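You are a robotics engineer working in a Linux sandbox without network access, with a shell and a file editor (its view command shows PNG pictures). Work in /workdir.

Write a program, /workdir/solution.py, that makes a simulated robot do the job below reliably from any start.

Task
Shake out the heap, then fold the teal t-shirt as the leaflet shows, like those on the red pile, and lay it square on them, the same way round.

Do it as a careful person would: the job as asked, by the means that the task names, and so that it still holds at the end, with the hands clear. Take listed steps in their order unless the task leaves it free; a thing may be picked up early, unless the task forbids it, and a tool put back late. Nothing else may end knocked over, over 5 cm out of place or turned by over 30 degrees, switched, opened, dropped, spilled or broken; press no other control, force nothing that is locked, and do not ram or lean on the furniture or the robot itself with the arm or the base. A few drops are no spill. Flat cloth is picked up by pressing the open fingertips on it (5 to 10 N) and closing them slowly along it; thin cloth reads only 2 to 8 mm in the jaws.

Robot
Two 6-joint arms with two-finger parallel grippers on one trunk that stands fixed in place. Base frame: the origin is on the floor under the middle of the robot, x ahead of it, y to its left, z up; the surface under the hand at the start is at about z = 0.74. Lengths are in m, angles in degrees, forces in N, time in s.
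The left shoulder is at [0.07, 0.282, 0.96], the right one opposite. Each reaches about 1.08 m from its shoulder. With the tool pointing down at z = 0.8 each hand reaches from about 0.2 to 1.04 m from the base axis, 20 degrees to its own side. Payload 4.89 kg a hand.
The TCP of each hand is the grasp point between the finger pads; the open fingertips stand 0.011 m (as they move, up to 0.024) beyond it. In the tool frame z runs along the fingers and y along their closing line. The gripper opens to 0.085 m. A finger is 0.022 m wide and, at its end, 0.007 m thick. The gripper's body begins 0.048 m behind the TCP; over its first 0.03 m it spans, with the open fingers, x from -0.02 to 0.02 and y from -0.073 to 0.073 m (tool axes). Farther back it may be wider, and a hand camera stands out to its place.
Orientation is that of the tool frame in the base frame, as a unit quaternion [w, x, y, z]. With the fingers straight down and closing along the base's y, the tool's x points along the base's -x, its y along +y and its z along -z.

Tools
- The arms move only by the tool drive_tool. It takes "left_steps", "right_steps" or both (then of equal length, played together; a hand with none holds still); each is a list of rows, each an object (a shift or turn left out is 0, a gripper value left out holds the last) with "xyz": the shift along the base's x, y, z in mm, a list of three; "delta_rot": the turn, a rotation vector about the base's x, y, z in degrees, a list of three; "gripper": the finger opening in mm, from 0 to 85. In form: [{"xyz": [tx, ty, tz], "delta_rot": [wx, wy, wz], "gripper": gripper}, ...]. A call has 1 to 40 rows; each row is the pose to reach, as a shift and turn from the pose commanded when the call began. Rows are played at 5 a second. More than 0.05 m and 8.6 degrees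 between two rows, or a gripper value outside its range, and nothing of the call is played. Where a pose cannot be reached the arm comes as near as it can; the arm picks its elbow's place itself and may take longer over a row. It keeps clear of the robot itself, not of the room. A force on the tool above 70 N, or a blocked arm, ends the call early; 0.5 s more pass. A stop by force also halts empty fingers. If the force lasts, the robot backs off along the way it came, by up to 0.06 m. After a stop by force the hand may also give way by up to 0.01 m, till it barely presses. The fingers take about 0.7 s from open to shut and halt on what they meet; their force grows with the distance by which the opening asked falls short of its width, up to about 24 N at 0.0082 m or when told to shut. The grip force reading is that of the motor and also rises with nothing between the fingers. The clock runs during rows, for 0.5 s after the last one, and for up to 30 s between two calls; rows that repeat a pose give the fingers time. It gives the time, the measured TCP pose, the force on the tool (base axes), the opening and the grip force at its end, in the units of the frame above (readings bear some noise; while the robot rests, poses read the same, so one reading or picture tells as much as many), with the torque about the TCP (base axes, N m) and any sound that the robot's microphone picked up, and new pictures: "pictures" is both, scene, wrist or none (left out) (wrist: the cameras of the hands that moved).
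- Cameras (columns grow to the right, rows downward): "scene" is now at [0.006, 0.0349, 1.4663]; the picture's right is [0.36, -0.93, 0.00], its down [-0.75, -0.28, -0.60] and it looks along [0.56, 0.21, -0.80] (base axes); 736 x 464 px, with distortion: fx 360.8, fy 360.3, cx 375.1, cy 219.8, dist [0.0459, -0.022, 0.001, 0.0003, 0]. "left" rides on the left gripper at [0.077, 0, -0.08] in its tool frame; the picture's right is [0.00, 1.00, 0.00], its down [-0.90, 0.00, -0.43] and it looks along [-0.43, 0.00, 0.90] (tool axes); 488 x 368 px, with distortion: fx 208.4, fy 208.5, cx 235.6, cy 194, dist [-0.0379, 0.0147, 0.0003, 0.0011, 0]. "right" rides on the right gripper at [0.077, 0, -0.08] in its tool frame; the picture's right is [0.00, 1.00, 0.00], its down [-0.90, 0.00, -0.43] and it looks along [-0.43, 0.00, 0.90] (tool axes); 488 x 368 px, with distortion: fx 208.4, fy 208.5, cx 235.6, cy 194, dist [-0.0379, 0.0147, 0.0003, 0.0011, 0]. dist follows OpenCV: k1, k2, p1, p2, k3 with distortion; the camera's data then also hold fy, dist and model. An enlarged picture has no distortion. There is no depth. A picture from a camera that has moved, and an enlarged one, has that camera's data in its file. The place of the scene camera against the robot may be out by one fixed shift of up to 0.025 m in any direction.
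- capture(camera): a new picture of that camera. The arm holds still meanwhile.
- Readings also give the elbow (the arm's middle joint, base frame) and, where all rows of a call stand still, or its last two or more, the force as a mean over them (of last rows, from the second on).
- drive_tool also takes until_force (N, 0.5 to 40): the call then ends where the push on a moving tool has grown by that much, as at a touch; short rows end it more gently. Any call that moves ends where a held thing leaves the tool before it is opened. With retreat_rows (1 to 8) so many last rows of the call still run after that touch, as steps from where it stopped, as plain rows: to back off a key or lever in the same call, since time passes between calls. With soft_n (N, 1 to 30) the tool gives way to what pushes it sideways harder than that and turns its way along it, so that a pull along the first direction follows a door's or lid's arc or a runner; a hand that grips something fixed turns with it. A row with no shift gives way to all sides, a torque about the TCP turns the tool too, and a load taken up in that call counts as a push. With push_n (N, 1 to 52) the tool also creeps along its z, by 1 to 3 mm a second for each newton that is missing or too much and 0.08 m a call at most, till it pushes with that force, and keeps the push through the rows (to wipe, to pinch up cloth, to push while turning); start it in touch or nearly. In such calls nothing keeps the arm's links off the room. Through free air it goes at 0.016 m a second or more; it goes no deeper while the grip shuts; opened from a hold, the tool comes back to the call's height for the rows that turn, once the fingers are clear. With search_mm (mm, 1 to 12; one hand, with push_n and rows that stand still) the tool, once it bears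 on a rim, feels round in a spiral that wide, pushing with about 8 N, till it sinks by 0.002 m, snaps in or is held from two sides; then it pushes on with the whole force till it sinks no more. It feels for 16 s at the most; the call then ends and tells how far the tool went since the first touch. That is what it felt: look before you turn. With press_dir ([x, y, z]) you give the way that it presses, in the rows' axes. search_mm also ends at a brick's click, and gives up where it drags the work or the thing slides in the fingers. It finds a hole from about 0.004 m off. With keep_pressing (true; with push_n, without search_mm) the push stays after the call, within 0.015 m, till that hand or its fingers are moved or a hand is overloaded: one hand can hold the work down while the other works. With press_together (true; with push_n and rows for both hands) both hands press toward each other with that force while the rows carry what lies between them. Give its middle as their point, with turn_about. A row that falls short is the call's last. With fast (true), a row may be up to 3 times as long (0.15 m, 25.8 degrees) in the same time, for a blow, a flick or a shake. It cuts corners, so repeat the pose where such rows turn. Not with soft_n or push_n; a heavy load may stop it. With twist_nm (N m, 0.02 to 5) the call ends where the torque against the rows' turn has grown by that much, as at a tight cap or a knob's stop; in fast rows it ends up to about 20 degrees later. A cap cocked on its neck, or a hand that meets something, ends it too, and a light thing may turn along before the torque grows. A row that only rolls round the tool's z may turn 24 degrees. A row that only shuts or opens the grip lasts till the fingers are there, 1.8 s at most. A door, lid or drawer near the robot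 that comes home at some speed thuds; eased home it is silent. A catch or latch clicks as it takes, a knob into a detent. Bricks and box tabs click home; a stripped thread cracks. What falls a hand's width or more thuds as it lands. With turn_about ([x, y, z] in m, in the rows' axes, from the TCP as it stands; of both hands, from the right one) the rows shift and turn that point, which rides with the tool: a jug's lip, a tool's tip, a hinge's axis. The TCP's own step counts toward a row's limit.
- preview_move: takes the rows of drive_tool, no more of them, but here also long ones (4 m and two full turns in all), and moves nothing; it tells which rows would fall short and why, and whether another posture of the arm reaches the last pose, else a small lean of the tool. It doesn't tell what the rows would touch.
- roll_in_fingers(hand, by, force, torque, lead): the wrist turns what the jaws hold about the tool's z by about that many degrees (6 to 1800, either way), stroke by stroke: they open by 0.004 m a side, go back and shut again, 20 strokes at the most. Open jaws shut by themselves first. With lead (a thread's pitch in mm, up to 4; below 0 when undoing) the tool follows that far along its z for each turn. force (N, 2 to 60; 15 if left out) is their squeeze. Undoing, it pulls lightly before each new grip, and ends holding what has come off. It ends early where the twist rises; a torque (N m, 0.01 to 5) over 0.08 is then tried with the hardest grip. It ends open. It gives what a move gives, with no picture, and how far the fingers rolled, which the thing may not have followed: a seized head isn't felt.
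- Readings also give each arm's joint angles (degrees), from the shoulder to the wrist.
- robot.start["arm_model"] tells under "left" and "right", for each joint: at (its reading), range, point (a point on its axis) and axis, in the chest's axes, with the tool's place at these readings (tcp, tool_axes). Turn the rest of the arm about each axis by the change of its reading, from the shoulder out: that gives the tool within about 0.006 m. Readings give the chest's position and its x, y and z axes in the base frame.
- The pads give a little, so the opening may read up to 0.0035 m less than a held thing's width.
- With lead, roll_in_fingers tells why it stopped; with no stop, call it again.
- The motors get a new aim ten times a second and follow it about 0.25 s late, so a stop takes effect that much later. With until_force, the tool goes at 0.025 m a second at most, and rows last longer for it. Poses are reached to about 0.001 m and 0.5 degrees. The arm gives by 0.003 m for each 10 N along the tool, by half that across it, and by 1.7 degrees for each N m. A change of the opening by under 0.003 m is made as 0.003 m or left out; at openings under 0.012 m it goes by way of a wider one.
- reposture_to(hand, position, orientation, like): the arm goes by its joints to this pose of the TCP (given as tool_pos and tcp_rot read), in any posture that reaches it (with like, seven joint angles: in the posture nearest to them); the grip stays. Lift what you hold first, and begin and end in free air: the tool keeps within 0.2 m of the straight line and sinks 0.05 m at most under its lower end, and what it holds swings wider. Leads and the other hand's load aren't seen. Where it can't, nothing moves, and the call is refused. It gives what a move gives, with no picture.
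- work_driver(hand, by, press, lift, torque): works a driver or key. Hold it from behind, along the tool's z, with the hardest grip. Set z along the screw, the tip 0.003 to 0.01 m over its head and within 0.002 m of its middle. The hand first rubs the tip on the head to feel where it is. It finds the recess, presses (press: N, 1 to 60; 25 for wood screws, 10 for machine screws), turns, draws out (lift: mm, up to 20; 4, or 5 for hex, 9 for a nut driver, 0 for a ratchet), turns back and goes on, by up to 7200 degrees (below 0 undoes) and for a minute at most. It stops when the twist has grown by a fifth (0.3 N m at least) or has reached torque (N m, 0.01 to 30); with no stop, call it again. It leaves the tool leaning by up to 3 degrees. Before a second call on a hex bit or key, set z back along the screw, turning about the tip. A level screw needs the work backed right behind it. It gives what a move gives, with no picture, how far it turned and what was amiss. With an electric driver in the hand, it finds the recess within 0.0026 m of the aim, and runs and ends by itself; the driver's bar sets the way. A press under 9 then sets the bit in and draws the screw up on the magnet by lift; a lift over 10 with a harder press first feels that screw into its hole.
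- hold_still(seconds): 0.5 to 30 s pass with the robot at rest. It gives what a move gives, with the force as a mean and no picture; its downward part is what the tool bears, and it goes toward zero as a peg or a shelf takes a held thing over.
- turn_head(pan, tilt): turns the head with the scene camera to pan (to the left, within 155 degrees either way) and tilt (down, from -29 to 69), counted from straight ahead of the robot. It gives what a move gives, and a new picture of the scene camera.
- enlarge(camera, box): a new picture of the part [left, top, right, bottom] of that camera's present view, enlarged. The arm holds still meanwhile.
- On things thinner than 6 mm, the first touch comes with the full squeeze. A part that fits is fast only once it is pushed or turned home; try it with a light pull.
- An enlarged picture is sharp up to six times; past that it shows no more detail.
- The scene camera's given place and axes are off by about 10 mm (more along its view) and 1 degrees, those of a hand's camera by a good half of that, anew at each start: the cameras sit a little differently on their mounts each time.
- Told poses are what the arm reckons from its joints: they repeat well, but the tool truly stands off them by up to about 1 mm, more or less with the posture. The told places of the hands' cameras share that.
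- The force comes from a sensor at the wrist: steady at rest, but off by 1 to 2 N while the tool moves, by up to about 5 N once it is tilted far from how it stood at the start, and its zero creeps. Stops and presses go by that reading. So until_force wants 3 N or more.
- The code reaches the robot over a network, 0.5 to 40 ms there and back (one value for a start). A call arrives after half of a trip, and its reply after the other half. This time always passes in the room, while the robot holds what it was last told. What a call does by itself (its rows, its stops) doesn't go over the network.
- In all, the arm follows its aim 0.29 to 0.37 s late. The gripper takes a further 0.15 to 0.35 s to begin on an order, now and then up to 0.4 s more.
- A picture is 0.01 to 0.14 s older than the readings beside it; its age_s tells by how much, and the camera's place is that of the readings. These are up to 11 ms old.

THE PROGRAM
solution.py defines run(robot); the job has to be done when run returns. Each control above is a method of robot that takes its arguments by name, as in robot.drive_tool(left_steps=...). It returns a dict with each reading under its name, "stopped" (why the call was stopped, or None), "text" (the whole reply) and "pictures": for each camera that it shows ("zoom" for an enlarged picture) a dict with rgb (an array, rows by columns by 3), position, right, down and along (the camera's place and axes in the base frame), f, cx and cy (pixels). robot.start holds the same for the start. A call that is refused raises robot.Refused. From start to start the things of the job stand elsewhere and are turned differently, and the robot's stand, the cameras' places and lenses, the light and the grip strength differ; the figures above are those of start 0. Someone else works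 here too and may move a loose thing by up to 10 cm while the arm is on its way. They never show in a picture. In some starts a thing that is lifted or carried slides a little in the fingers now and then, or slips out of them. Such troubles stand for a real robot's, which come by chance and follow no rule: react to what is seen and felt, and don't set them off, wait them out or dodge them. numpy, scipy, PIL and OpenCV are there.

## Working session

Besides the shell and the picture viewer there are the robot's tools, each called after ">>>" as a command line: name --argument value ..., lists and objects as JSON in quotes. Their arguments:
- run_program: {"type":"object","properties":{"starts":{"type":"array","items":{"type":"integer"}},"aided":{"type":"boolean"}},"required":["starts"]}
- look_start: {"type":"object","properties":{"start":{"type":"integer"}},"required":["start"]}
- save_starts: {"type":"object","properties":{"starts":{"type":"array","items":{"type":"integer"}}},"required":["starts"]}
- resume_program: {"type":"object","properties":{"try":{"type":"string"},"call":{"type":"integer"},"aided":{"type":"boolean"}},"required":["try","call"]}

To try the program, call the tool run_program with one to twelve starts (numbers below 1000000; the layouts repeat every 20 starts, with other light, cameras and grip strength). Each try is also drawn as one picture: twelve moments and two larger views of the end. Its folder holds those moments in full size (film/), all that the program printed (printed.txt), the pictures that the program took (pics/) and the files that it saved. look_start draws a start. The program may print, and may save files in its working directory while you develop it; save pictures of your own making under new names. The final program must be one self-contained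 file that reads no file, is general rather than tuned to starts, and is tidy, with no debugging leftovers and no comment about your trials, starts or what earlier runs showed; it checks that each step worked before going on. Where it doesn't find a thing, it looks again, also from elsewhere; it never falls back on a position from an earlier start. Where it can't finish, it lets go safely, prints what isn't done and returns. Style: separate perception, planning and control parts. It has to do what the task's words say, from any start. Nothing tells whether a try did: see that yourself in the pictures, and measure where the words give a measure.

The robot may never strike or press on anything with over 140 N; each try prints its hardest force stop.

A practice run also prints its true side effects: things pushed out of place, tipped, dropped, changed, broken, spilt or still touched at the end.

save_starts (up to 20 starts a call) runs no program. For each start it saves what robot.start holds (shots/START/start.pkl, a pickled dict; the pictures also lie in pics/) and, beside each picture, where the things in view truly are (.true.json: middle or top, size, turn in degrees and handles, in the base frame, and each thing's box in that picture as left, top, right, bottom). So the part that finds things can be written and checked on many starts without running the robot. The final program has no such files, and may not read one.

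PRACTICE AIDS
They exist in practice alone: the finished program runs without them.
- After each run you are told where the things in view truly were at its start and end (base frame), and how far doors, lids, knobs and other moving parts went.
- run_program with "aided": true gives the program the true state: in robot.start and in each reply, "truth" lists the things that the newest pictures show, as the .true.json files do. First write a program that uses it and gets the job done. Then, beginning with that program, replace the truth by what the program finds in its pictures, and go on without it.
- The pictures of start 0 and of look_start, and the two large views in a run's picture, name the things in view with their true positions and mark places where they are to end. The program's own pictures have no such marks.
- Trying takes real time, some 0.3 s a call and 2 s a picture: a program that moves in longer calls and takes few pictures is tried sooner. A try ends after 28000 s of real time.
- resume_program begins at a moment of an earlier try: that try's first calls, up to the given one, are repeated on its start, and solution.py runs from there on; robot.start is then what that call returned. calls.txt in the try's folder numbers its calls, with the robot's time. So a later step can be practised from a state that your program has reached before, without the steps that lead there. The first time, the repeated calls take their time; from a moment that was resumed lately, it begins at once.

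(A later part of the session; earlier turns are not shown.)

View /workdir/v/a.png

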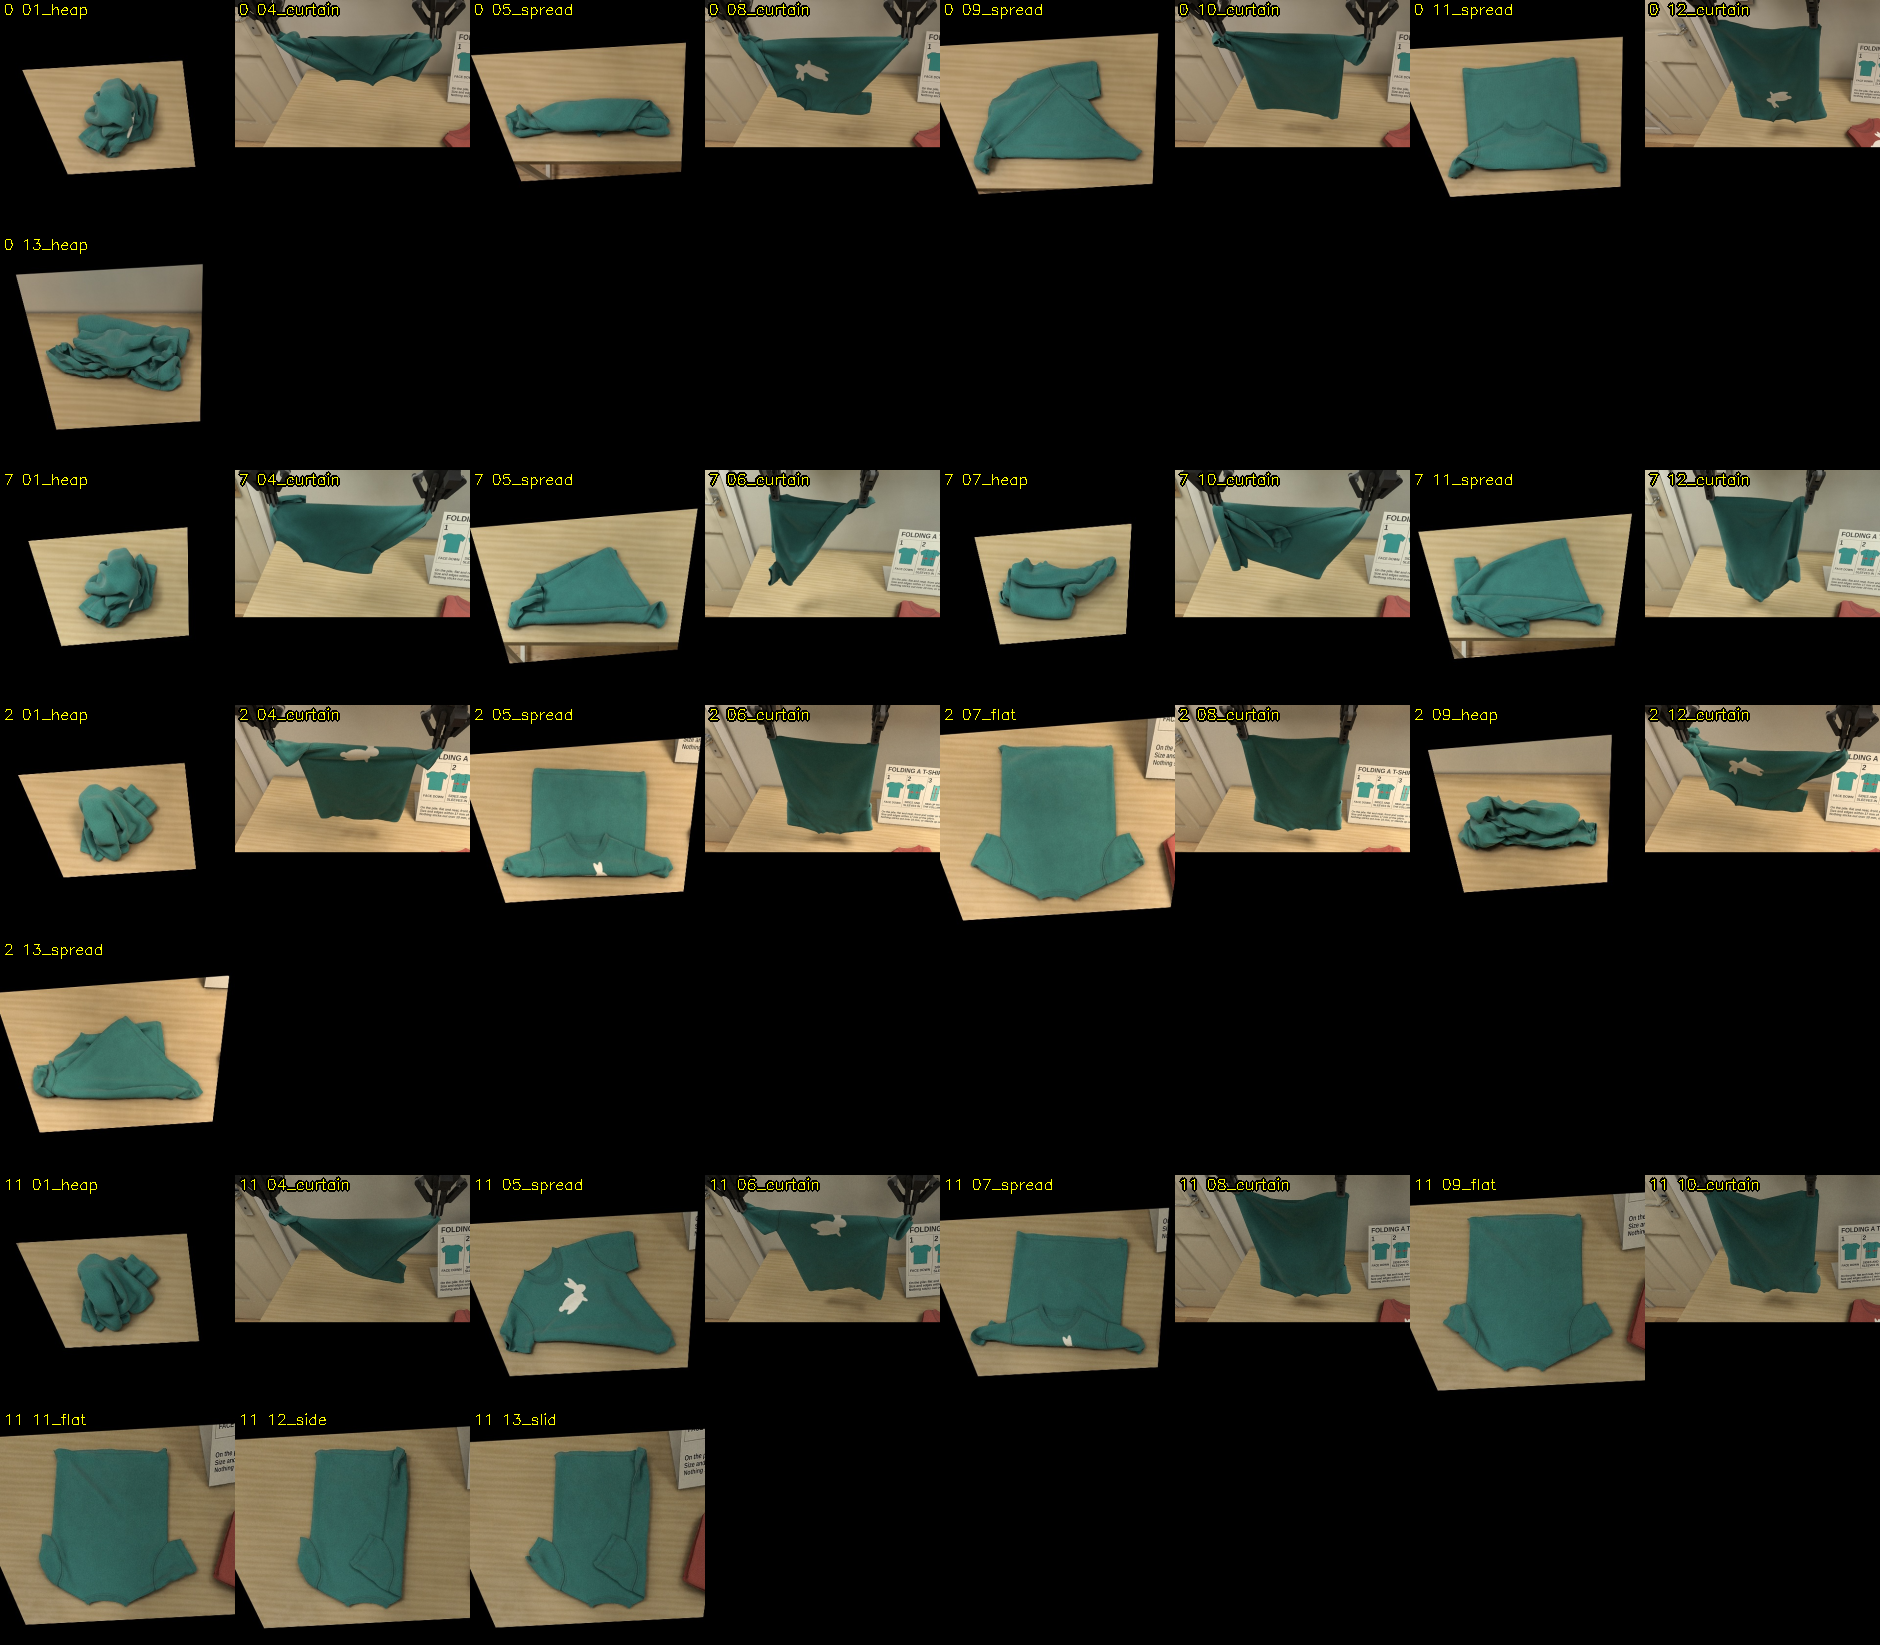

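```bash
cd /workdir; wc -l src/*.py dev/*.py; cat src/a_head.py src/b_camera.py
```

```text
   105 src/a_head.py
    99 src/b_camera.py
   334 src/c_perceive.py
   401 src/d_plan.py
   153 src/e_control.py
   377 src/f_job.py
    13 dev/all.py
    22 dev/c1.py
    17 dev/c2.py
    51 dev/dry.py
    25 dev/e1.py
    66 dev/e2.py
    52 dev/e3.py
   130 dev/e4.py
   165 dev/e5.py
    10 dev/ed.py
    43 dev/hook.py
  1401 dev/last_dev_solution.py
    85 dev/lib.py
    19 dev/montage.py
    18 dev/p1.py
    16 dev/rep.py
    11 dev/s3.py
    15 dev/sheet.py
    10 dev/t1.py
    13 dev/t2.py
    19 dev/t3.py
     8 dev/t4.py
    24 dev/t5.py
     9 dev/var.py
    15 dev/vis.py
    52 dev/wrap.py
  3778 total
"""Shake out a teal t-shirt, fold it as the leaflet shows and lay it on the red pile."""
import itertools
import math
from dataclasses import dataclass, replace
from functools import cached_property

import cv2
import numpy as np
from scipy import ndimage, optimize, spatial
from scipy.spatial.transform import Rotation

HANDS = ("left", "right")
TABLE_Z = 0.74
TIP = 0.024  # from the TCP to the ends of nearly shut fingers
UP = np.array([0.0, 0.0, 1.0])


class Trouble(Exception):
    """The job cannot go on; the text says why."""


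class Spoiled(Trouble):
    """A step went wrong in a way that starting afresh can mend."""


# ---------------------------------------------------------------- geometry

def unit(v):
    v = np.asarray(v, float)
    return v / np.linalg.norm(v)


def azimuth(v):
    return math.degrees(math.atan2(v[1], v[0]))


def heading(angle):
    return np.array([math.cos(math.radians(angle)), math.sin(math.radians(angle))])


def left_of(v):
    return np.array([-v[1], v[0]])


def wrap(angle, centre=0.0, period=360.0):
    return (angle - centre + period / 2) % period - period / 2 + centre


def at_height(xy, z):
    return np.array([xy[0], xy[1], z], float)


def middle_of(points):
    return (points.min(0) + points.max(0)) / 2


def outside(outline, xy):
    """How far a point lies outside an outline; below zero within it."""
    if len(outline) < 3:
        return math.inf
    return -cv2.pointPolygonTest(outline.astype(np.float32), (float(xy[0]), float(xy[1])), True)


def attitude(yaw=0.0, lean=0.0, toward=0.0):
    """Fingers down, turned by yaw, then the wrist leant by `lean` toward an azimuth."""
    tilt = Rotation.from_rotvec(math.radians(lean) * at_height(left_of(heading(toward)), 0))
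    return tilt * Rotation.from_euler("z", yaw, degrees=True) * Rotation.from_quat([0, 1, 0, 0])


@dataclass(frozen=True)
class Frame:
    """A place and a heading on the table; u runs along the heading and v to its left."""
    origin: np.ndarray
    angle: float

    def turn(self, uv):
        u = heading(self.angle)
        return np.asarray(uv, float) @ np.array([u, left_of(u)])

    def world(self, uv):
        return self.origin + self.turn(uv)

    def local(self, xy):
        u = heading(self.angle)
        return (np.asarray(xy, float)[..., :2] - self.origin) @ np.array([u, left_of(u)]).T


def mean_frame(frames):
    return Frame(np.mean([f.origin for f in frames], 0), azimuth(sum(heading(f.angle) for f in frames)))


@dataclass(frozen=True)
class Pose:
    """Where the fingertips are and how the tool stands; `grip` is an opening in mm or None."""
    tip: np.ndarray
    rot: Rotation
    grip: float = None

    @property
    def tcp(self):
        return self.tip - self.rot.apply([0, 0, TIP])

    def moved(self, shift, grip=None):
        return Pose(self.tip + np.asarray(shift, float), self.rot, grip)


# ---------------------------------------------------------------- perception: cameras

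class View:
    """One picture with its camera, set right by a mount error (shift and rotation vector)."""

    def __init__(self, picture, error=np.zeros(6)):
        self.picture = picture
        self.rgb = picture["rgb"]
        self.position = np.asarray(picture["position"], float) + error[:3]
        axes = np.array([picture[key] for key in ("right", "down", "along")], float)
        self.axes = Rotation.from_rotvec(error[3:]).apply(axes)
        self.focal = np.array([picture["f"], picture.get("fy", picture["f"])], float)
        self.centre = np.array([picture["cx"], picture["cy"]], float)
        self.dist = np.asarray(picture.get("dist", np.zeros(5)), float)

    def project(self, points):
        d = (np.asarray(points, float) - self.position) @ self.axes.T
        depth = np.maximum(d[..., 2], 1e-3)
        x, y = np.clip(d[..., 0] / depth, -1.6, 1.6), np.clip(d[..., 1] / depth, -1.6, 1.6)
        k1, k2, p1, p2, k3 = self.dist
        r2 = x * x + y * y
        gain = 1 + r2 * (k1 + r2 * (k2 + r2 * k3))
        bent = np.stack([x * gain + 2 * p1 * x * y + p2 * (r2 + 2 * x * x),
                         y * gain + p1 * (r2 + 2 * y * y) + 2 * p2 * x * y], -1)
        return self.centre + self.focal * bent

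    def rays(self, pixels):
        flat = ((np.asarray(pixels, float) - self.centre) / self.focal).reshape(-1, 1, 2)
        flat = cv2.undistortPoints(flat, np.eye(3), self.dist)[:, 0]
        return np.c_[flat, np.ones(len(flat))] @ self.axes

    def on_plane(self, pixels, z):
        rays = self.rays(pixels)
        return (self.position + rays * ((z - self.position[2]) / rays[:, 2:]))[:, :2]

    def box_around(self, points):
        pixels = self.project(points)
        size = np.array(self.rgb.shape[1::-1]) - 1
        low = np.clip(pixels.min(0), 0, size - 24)
        high = np.clip(pixels.max(0), low + 24, size)
        return [int(v) for v in (*low, *high)]


def fingertip_corners(pose):
    """The corners of the end of two shut fingers."""
    return pose.tip + pose.rot.apply([[x, y, z] for x in (-0.011, 0.011)
                                      for y in (-0.0065, 0.0065) for z in (-0.008, 0)])


def tip_marks(pixels, along):
    """How far an outline reaches along a direction, and its middle across it."""
    across = pixels @ left_of(along)
    return np.array([(pixels @ along).max(), (across.min() + across.max()) / 2])


def find_fingertip(view, pose):
    """The direction of the shut black fingers in a picture and their tip's marks, or None."""
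    tip, back = view.project([pose.tip, pose.tip - pose.rot.apply([0, 0, 0.01])])
    along, per_cm = unit(tip - back), np.linalg.norm(tip - back)
    rgb = cv2.GaussianBlur(view.rgb, (0, 0), 1.0).astype(float)
    bright, chroma = rgb.max(2), np.ptp(rgb, axis=2)
    dark = (bright < 0.58 * np.percentile(bright, 70)) & (chroma < 0.32 * bright + 6)
    dark = ndimage.binary_opening(ndimage.binary_closing(dark, iterations=2), iterations=2)
    labels, count = ndimage.label(dark)
    if not count:
        return None
    pixels = np.argwhere(labels == 1 + np.argmax(np.bincount(labels.ravel())[1:]))[:, ::-1].astype(float)
    pixels = pixels[np.linalg.norm(pixels - tip, axis=1) < 7 * per_cm]
    if len(pixels) < per_cm ** 2:
        return None
    depth = (pixels @ along).max() - pixels @ along
    end = pixels[depth < np.ptp(view.project(fingertip_corners(pose)) @ along)]
    width = np.ptp(end @ left_of(along))
    expected = np.ptp(view.project(fingertip_corners(pose)) @ left_of(along))
    return (along, tip_marks(end, along)) if 0.7 < width / expected < 1.35 else None


def fit_mount_error(sightings):
    """The camera error that explains (picture, pose, direction, marks) of fingertips."""
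    def misses(error, chosen):
        out = []
        for picture, pose, along, marks in chosen:
            view = View(picture, error)
            per_mm = view.focal[0] * 0.001 / np.linalg.norm(pose.tip - view.position)
            out.append((tip_marks(view.project(fingertip_corners(pose)), along) - marks) / per_mm)
        return np.ravel(out)

    def solve(chosen):
        return optimize.least_squares(
            lambda error: np.r_[error[:3] / 0.02, error[3:] / math.radians(1.0), misses(error, chosen)],
            np.zeros(6), x_scale=0.01)

    best = solve(sightings)
    while len(sightings) > 3 and np.abs(misses(best.x, sightings)).max() > 1.5:
        subsets = [sightings[:k] + sightings[k + 1:] for k in range(len(sightings))]
        best, sightings = min(((solve(subset), subset) for subset in subsets), key=lambda found: found[0].cost)
    return best.x
```

```bash
cd /workdir; cat src/c_perceive.py | head -c 29000
```

```text
# ---------------------------------------------------------------- perception: things on the table

# The t-shirt's pattern: u from the hem to the collar, v to the left.
HALF_PATTERN = {"hem": (0.0, 0.166), "armpit": (0.259, 0.166), "cuff": (0.247, 0.207),
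                "tip": (0.335, 0.26), "shoulder": (0.41, 0.135), "neck": (0.448, 0.055),
                "nape": (0.433, 0.025)}
FOLD_V = 0.09  # half the width of the folded shirt
LEAFLET_DEPTH, LEAFLET_HEIGHT = 0.14, 0.265  # from its front foot to its ridge


def pattern(folded=()):
    """The outline's corners by (name, side), with the sides in `folded` (+1 left, -1 right) turned in."""
    def half(side):
        points = dict(HALF_PATTERN)
        if side in folded:
            points = {"hem": (0.0, FOLD_V), "armpit": (0.259, FOLD_V), "shoulder": (0.43, FOLD_V),
                      "neck": points["neck"], "nape": points["nape"]}
        return [((name, side), np.array([u, side * v])) for name, (u, v) in points.items()]

    return dict(half(-1) + half(1)[::-1])


def resample(polygon, step=0.003):
    ring = np.vstack([polygon, polygon[:1]])
    run = np.r_[0, np.cumsum(np.linalg.norm(np.diff(ring, axis=0), axis=1))]
    at = np.arange(0, run[-1], step)
    return np.c_[np.interp(at, run, ring[:, 0]), np.interp(at, run, ring[:, 1])]


def area_of(polygon):
    return cv2.contourArea(np.asarray(polygon, np.float32))


def smooth_rgb(view):
    return [channel.astype(float) for channel in cv2.split(cv2.GaussianBlur(view.rgb, (0, 0), 0.8))]


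def teal_mask(view):
    r, g, b = smooth_rgb(view)
    bluish = (g > 1.12 * r + 3) & (b > 0.95 * r) & (b < 1.25 * g)
    if not bluish.any():
        return bluish
    return bluish & (b < 1.13 * np.percentile(b[bluish] / g[bluish], 40) * g + 2)


def red_mask(view):
    r, g, b = smooth_rgb(view)
    return (r > 1.6 * g + 4) & (b > 0.62 * g) & (r > 1.5 * b)


def blobs(view, mask, z, least_area):
    """The outlines of a mask's patches on the level plane z, largest first."""
    mask = ndimage.binary_opening(mask, iterations=1)
    contours = cv2.findContours(mask.astype(np.uint8), cv2.RETR_EXTERNAL, cv2.CHAIN_APPROX_NONE)[0]
    outlines = [view.on_plane(c[:, 0], z) for c in contours
                if len(c) > 20 and (view.rays(c[:, 0])[:, 2] < -0.15).all()]
    outlines = sorted((o for o in outlines if area_of(o) > least_area), key=area_of, reverse=True)
    return [resample(o) for o in outlines]


def print_share(view):
    """The share of the largest teal patch in a picture that is white print."""
    labels, count = ndimage.label(ndimage.binary_opening(teal_mask(view)))
    if not count:
        return 0.0
    inside = ndimage.binary_fill_holes(labels == 1 + np.argmax(np.bincount(labels.ravel())[1:]))
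    r, g, b = smooth_rgb(view)
    dimmest = np.minimum(np.minimum(r, g), b)
    white = inside & (dimmest > 1.8 * np.median(dimmest[inside]) + 12) & (dimmest > 0.62 * np.maximum(r, g))
    return white.sum() / inside.sum()


class TopView:
    """A picture redrawn on a grid over the plane of the table."""
    step = 0.004
    xs, ys = np.arange(0.08, 1.2, step), np.arange(-1.0, 0.9, step)

    def __init__(self, view):
        self.grid = np.stack(np.meshgrid(self.xs, self.ys, indexing="ij"), -1)
        pixels = view.project(np.dstack([self.grid, np.full(self.grid.shape[:2], TABLE_Z)])).astype(np.float32)
        top = cv2.remap(cv2.GaussianBlur(view.rgb, (0, 0), 0.7), pixels[..., 0], pixels[..., 1],
                        cv2.INTER_LINEAR, borderMode=cv2.BORDER_REPLICATE).astype(float) + 4
        r, g, b = np.moveaxis(top, 2, 0)
        self.colour = np.dstack([np.log(top.mean(2)), 3 * np.log(r / b), 5 * np.log(r / g)])
        self.cloth = ndimage.binary_dilation((g > 1.05 * r) & (g > 0.9 * b) | (r > 1.6 * g), iterations=5)

    def edge(self, axis, along, search):
        """The first long straight step in colour on a search along x (axis 0) or y (axis 1)."""
        values, others = (self.xs, self.ys) if axis == 0 else (self.ys, self.xs)
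        change = np.linalg.norm(np.roll(self.colour, 2, axis) - np.roll(self.colour, -2, axis), axis=2)
        change = np.ma.masked_array(change, self.cloth).swapaxes(0, axis)
        profile = np.ma.median(change[:, slice(*np.searchsorted(others, along))], axis=1).filled(0)
        order = np.arange(*np.searchsorted(values, sorted(search)))[::1 if search[0] < search[1] else -1]
        first = np.argmax(profile[order] > 0.5 * min(profile[order].max(), 0.7))
        return values[order[first + np.argmax(profile[order[first:first + 3]])]]


@dataclass
class Table:
    near: float
    far: float
    left: float
    width: float = 1.2

    def margin(self, xy):
        """How far points lie inside the table's edges."""
        x, y = np.asarray(xy, float)[..., 0], np.asarray(xy, float)[..., 1]
        return np.min([x - self.near, self.far - x, self.left - y, y - self.left + self.width], axis=0)


def find_table(view):
    top = TopView(view)
    near = top.edge(0, (-0.3, 0.3), (0.5, 0.1))
    far = top.edge(0, (0.0, 0.35), (near + 0.45, 1.18))
    return Table(near, far, top.edge(1, (near + 0.1, far - 0.05), (0.3, 0.88)))


def find_leaflet(view, table):
    """The outline of the part of the table that the pale leaflet covers or hides."""
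    top = TopView(view)
    x, y = top.grid[..., 0], top.grid[..., 1]
    searched = (table.margin(top.grid) > 0.02) & (x > table.near + 0.2) & (y > -0.6)
    wood = np.median(top.colour[searched & ~top.cloth, 1])
    pale = searched & (top.colour[..., 1] < wood - 0.5) & (top.colour[..., 2] > -0.4)
    labels, count = ndimage.label(ndimage.binary_opening(pale, iterations=2))
    sizes = np.bincount(labels[x > table.near + 0.45], minlength=count + 1)[1:]
    if not count or sizes.max() * top.step ** 2 < 0.01:
        return np.zeros((0, 2))
    points = top.grid[labels == 1 + np.argmax(sizes)]
    return resample(points[spatial.ConvexHull(points).vertices], 0.01)


@dataclass
class Scene:
    """The table, and the outlines of what stands on it besides the shirt."""
    table: Table
    leaflet: np.ndarray
    pile: np.ndarray

    @cached_property
    def leaflet_face(self):
        """Points on the leaflet's front, which leans back from its foot."""
        if len(self.leaflet) < 3:
            return np.array([[self.table.far + 1, 0, 0]])
        left, right = (self.leaflet[np.argmin(self.leaflet @ [1, slant])] for slant in (-0.5, 0.5))
        slope = at_height(LEAFLET_DEPTH * left_of(unit(right - left)), LEAFLET_HEIGHT)
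        return np.array([at_height(foot, TABLE_Z) + share * slope
                         for foot in np.linspace(left, right, 22) for share in np.linspace(0, 1, 12)])

    def left_of_things(self, pile_gap, leaflet_gap):
        """The y from which on the table is free by these gaps."""
        return max(self.pile[:, 1].max() + pile_gap, self.leaflet[:, 1].max(initial=-1.0) + leaflet_gap)


def find_pile(view, table):
    found = [o for o in blobs(view, red_mask(view), TABLE_Z + 0.02, 0.001) if table.margin(o.mean(0)) > 0.02]
    return found[0] if found else None


def find_shirt(view, scene, z):
    """The outline of the largest teal patch on the table that is not printed on the leaflet, or None."""
    found = [o for o in blobs(view, teal_mask(view), z, 0.004)
             if scene.table.margin(o.mean(0)) > -0.02 and outside(scene.leaflet, o.mean(0)) > 0]
    return found[0] if found else None


@dataclass
class Fit:
    """The pattern laid over an outline: as a whole (frame) and corner by corner."""
    outline: np.ndarray
    frame: Frame
    corners: dict
    misfit: float         # the gap between outline and rigid pattern that 97 % of the body stays under
    sleeve_misfit: float  # the largest such gap at a sleeve that is not folded in


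def rigid_fit(source, target):
    a, b = source - source.mean(0), target - target.mean(0)
    angle = math.degrees(math.atan2((a[:, 0] * b[:, 1] - a[:, 1] * b[:, 0]).sum(), (a * b).sum()))
    return Frame(target.mean(0) - Frame(np.zeros(2), angle).world(source.mean(0)), angle)


def fit_pattern(outline, folded, angles):
    """Fits the pattern with these sides folded to an outline, trying each of the given headings."""
    shape = pattern(folded)
    corners = np.array(list(shape.values()))
    model = resample(corners)
    model_tree, outline_tree = spatial.cKDTree(model), spatial.cKDTree(outline)
    best = None
    for angle in angles:
        frame = Frame(outline.mean(0) - Frame(np.zeros(2), angle).world(model.mean(0)), angle)
        for _ in range(25):
            gap_out, to_model = model_tree.query(frame.local(outline))
            gap_in, to_outline = outline_tree.query(frame.world(model))
            gaps = np.r_[gap_out, gap_in]
            close = gaps < max(0.004, 3 * np.median(gaps))
            frame = rigid_fit(np.vstack([model[to_model], model])[close],
                              np.vstack([outline, outline[to_outline]])[close])
        score = np.minimum(gaps, 0.03).mean()
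        if best is None or score < best[0]:
            best = (score, frame, gaps)
    _, frame, gaps = best
    u, v = np.vstack([frame.local(outline), model]).T
    sleeves = (u > 0.2) & (np.abs(v) > 0.14) & ~np.isin(np.sign(v), folded)
    bent = bend_to_outline(frame.world(corners), outline)
    return Fit(outline, frame, dict(zip(shape, bent)), np.percentile(gaps[~sleeves], 97), gaps[sleeves].max(initial=0))


def bend_to_outline(rigid, outline):
    """Lets a polygon's corners give way until its sides lie on the outline."""
    count = len(rigid)
    following = (np.arange(count) + 1) % count
    sides = np.kron(np.eye(count)[following] - np.eye(count), np.eye(2))
    corners, rows = rigid, np.arange(len(outline))
    for reach in (0.03, 0.02, 0.012, 0.008, 0.008):
        edges = corners[following] - corners
        share = np.clip(((outline[:, None] - corners) * edges).sum(2) / (edges ** 2).sum(1), 0, 1)
        gaps = np.linalg.norm(corners + share[..., None] * edges - outline[:, None], axis=2)
        k = gaps.argmin(1)
        normals = edges[k][:, ::-1] * [1, -1] / np.linalg.norm(edges[k], axis=1)[:, None]
        weight = (gaps[rows, k] < reach)[:, None]
        data = np.zeros((len(outline), count, 2))
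        data[rows, k] = normals * (1 - share[rows, k])[:, None]
        data[rows, following[k]] = normals * share[rows, k][:, None]
        matrix = np.vstack([data.reshape(len(outline), -1) * weight, 0.3 * sides, 0.02 * np.eye(2 * count)])
        wanted = np.r_[(normals * outline * weight).sum(1), 0.3 * sides @ rigid.ravel(), 0.02 * rigid.ravel()]
        corners = np.linalg.lstsq(matrix, wanted, rcond=None)[0].reshape(-1, 2)
    return corners


def find_hem(outline):
    """The frame of a hem that lies free, with both side seams square to it, or None."""
    polygon = cv2.approxPolyDP(outline.astype(np.float32), 0.014, True)[:, 0].astype(float)
    for start, end in zip(polygon, np.roll(polygon, -1, axis=0)):
        if not 0.2 < np.linalg.norm(end - start) < 0.37:
            continue
        middle = (start + end) / 2
        inward = left_of(end - start) * np.sign(left_of(end - start) @ (outline.mean(0) - middle))
        frame = Frame(middle, azimuth(inward))
        u, v = frame.local(outline).T
        along = (np.abs(u) < 0.03) & (np.abs(v) < 0.1)
        slope, offset = np.polyfit(v[along], u[along], 1)
        frame = Frame(frame.world([offset, 0]), frame.angle - math.degrees(math.atan(slope)))
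        u, v = frame.local(outline).T
        seams = [v[(u > 0.045) & (u < 0.14) & (side * v > 0)] for side in (1, -1)]
        if u.min() < -0.025 or min(map(len, seams)) < 20 or max(map(np.std, seams)) > 0.008:
            continue
        left, right = map(np.median, seams)
        if abs(left - right - 2 * HALF_PATTERN["hem"][1]) < 0.035:
            return Frame(frame.world([0, (left + right) / 2]), frame.angle)
    return None


def is_stitched(view, outline):
    """For each point of an outline, whether a faint line runs just inside it, as a hem's stitches do."""
    edge = ndimage.gaussian_filter1d(outline, 3, axis=0, mode="wrap")
    along = np.roll(edge, -3, axis=0) - np.roll(edge, 3, axis=0)
    inward = along[:, ::-1] * [-1, 1] / np.linalg.norm(along, axis=1)[:, None]
    inward *= np.sign(cv2.contourArea(edge.astype(np.float32), True))
    points = edge[:, None] + np.arange(0.004, 0.025, 0.001)[:, None] * inward[:, None]
    pixels = view.project(np.dstack([points, np.full(points.shape[:2], TABLE_Z + 0.003)])).astype(np.float32)
    green = cv2.remap(view.rgb[..., 1].astype(np.float32) + 1, pixels[..., 0], pixels[..., 1], cv2.INTER_LINEAR,
                      borderMode=cv2.BORDER_REPLICATE)
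    green = ndimage.gaussian_filter(green, (2.5, 0.7), mode=("wrap", "nearest"))
    contrast = (np.minimum(green[:, :-8], green[:, 8:]) / green[:, 4:-4] - 1).max(1)
    return (contrast > 0.022) & (contrast < 0.1)


def find_hem_corner(view, outline):
    """A large square corner with stitches along one side, as a frame that heads along those, or None."""
    stitched = is_stitched(view, outline)
    bulge = np.linalg.norm(2 * outline - np.roll(outline, 20, axis=0) - np.roll(outline, -20, axis=0), axis=1)
    best = (0.3, None)
    for k in np.flatnonzero(bulge == ndimage.maximum_filter1d(bulge, 41, mode="wrap")):
        arms = [(k + way * np.arange(8, 48)) % len(outline) for way in (-1, 1)]
        sides = np.array([outline[arm[-1]] - outline[arm[0]] for arm in arms])
        lengths = np.linalg.norm(sides, axis=1)
        square = abs(sides[0] @ sides[1]) < 0.5 * lengths.prod()
        if lengths.min() < 0.1 or not square or outside(outline, outline[k] + 0.2 * sides.sum(0)) > 0:
            continue
        seen = [stitched[arm[:28]].mean() for arm in arms]
        if np.ptp(seen) > best[0]:
            best = (np.ptp(seen), Frame(outline[k], azimuth(sides[np.argmax(seen)])))
    return best[1]


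@dataclass
class Box:
    """A folded shirt's rectangle; its frame lies in the middle and heads for the collar."""
    frame: Frame
    length: float
    width: float

    def beyond(self, points):
        """How far the farthest of some points lies outside the rectangle."""
        return (np.abs(self.frame.local(points)) - [self.length / 2, self.width / 2]).max()

    def corners(self):
        return self.frame.world(np.array([[1, 1], [1, -1], [-1, -1], [-1, 1]]) * [self.length / 2, self.width / 2])


def fit_box(outline, angle):
    """The rectangle whose sides lie on an outline's, with a heading near the given one."""
    def sides_at(trial):
        frame = Frame(outline.mean(0), trial)
        uv = frame.local(outline)
        off, half = uv - middle_of(uv), np.ptp(uv, axis=0) / 2
        middle = np.abs(off) < 0.7 * half
        groups = [uv[middle[:, 1] & (off[:, 0] < 0), 0], uv[middle[:, 0] & (off[:, 1] < 0), 1],
                  uv[middle[:, 0] & (off[:, 1] > 0), 1]]
        if min(len(g) for g in groups) < 3:
            return math.inf, frame, (*uv.min(0), *uv.max(0)[::-1])
        rough = sum(np.abs(g - np.median(g)).sum() for g in groups) / sum(len(g) for g in groups)
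        return rough, frame, (*(np.median(g) for g in groups), np.percentile(uv[:, 0], 98))

    _, frame, (back, right, left, front) = min((sides_at(angle + d) for d in np.arange(-25, 25.1, 0.5)),
                                               key=lambda found: found[0])
    middle = frame.world([(back + front) / 2, (right + left) / 2])
    return Box(Frame(middle, frame.angle), front - back, left - right)


def collar_heading(outline):
    """Of a folded shirt's four sides, the collar's is the one that is scalloped."""
    angle = cv2.minAreaRect(outline.astype(np.float32))[2]

    def scallop(trial):
        uv = Frame(outline.mean(0), trial).local(outline)
        uv = uv - middle_of(uv)
        front = uv[uv[:, 0] > 0]
        return front[:, 0].max() - np.median(front[np.abs(front[:, 1]) < 0.025, 0]) + 0.2 * np.ptp(uv[:, 0])

    return wrap(max((angle + 90 * k for k in range(4)), key=scallop))
```

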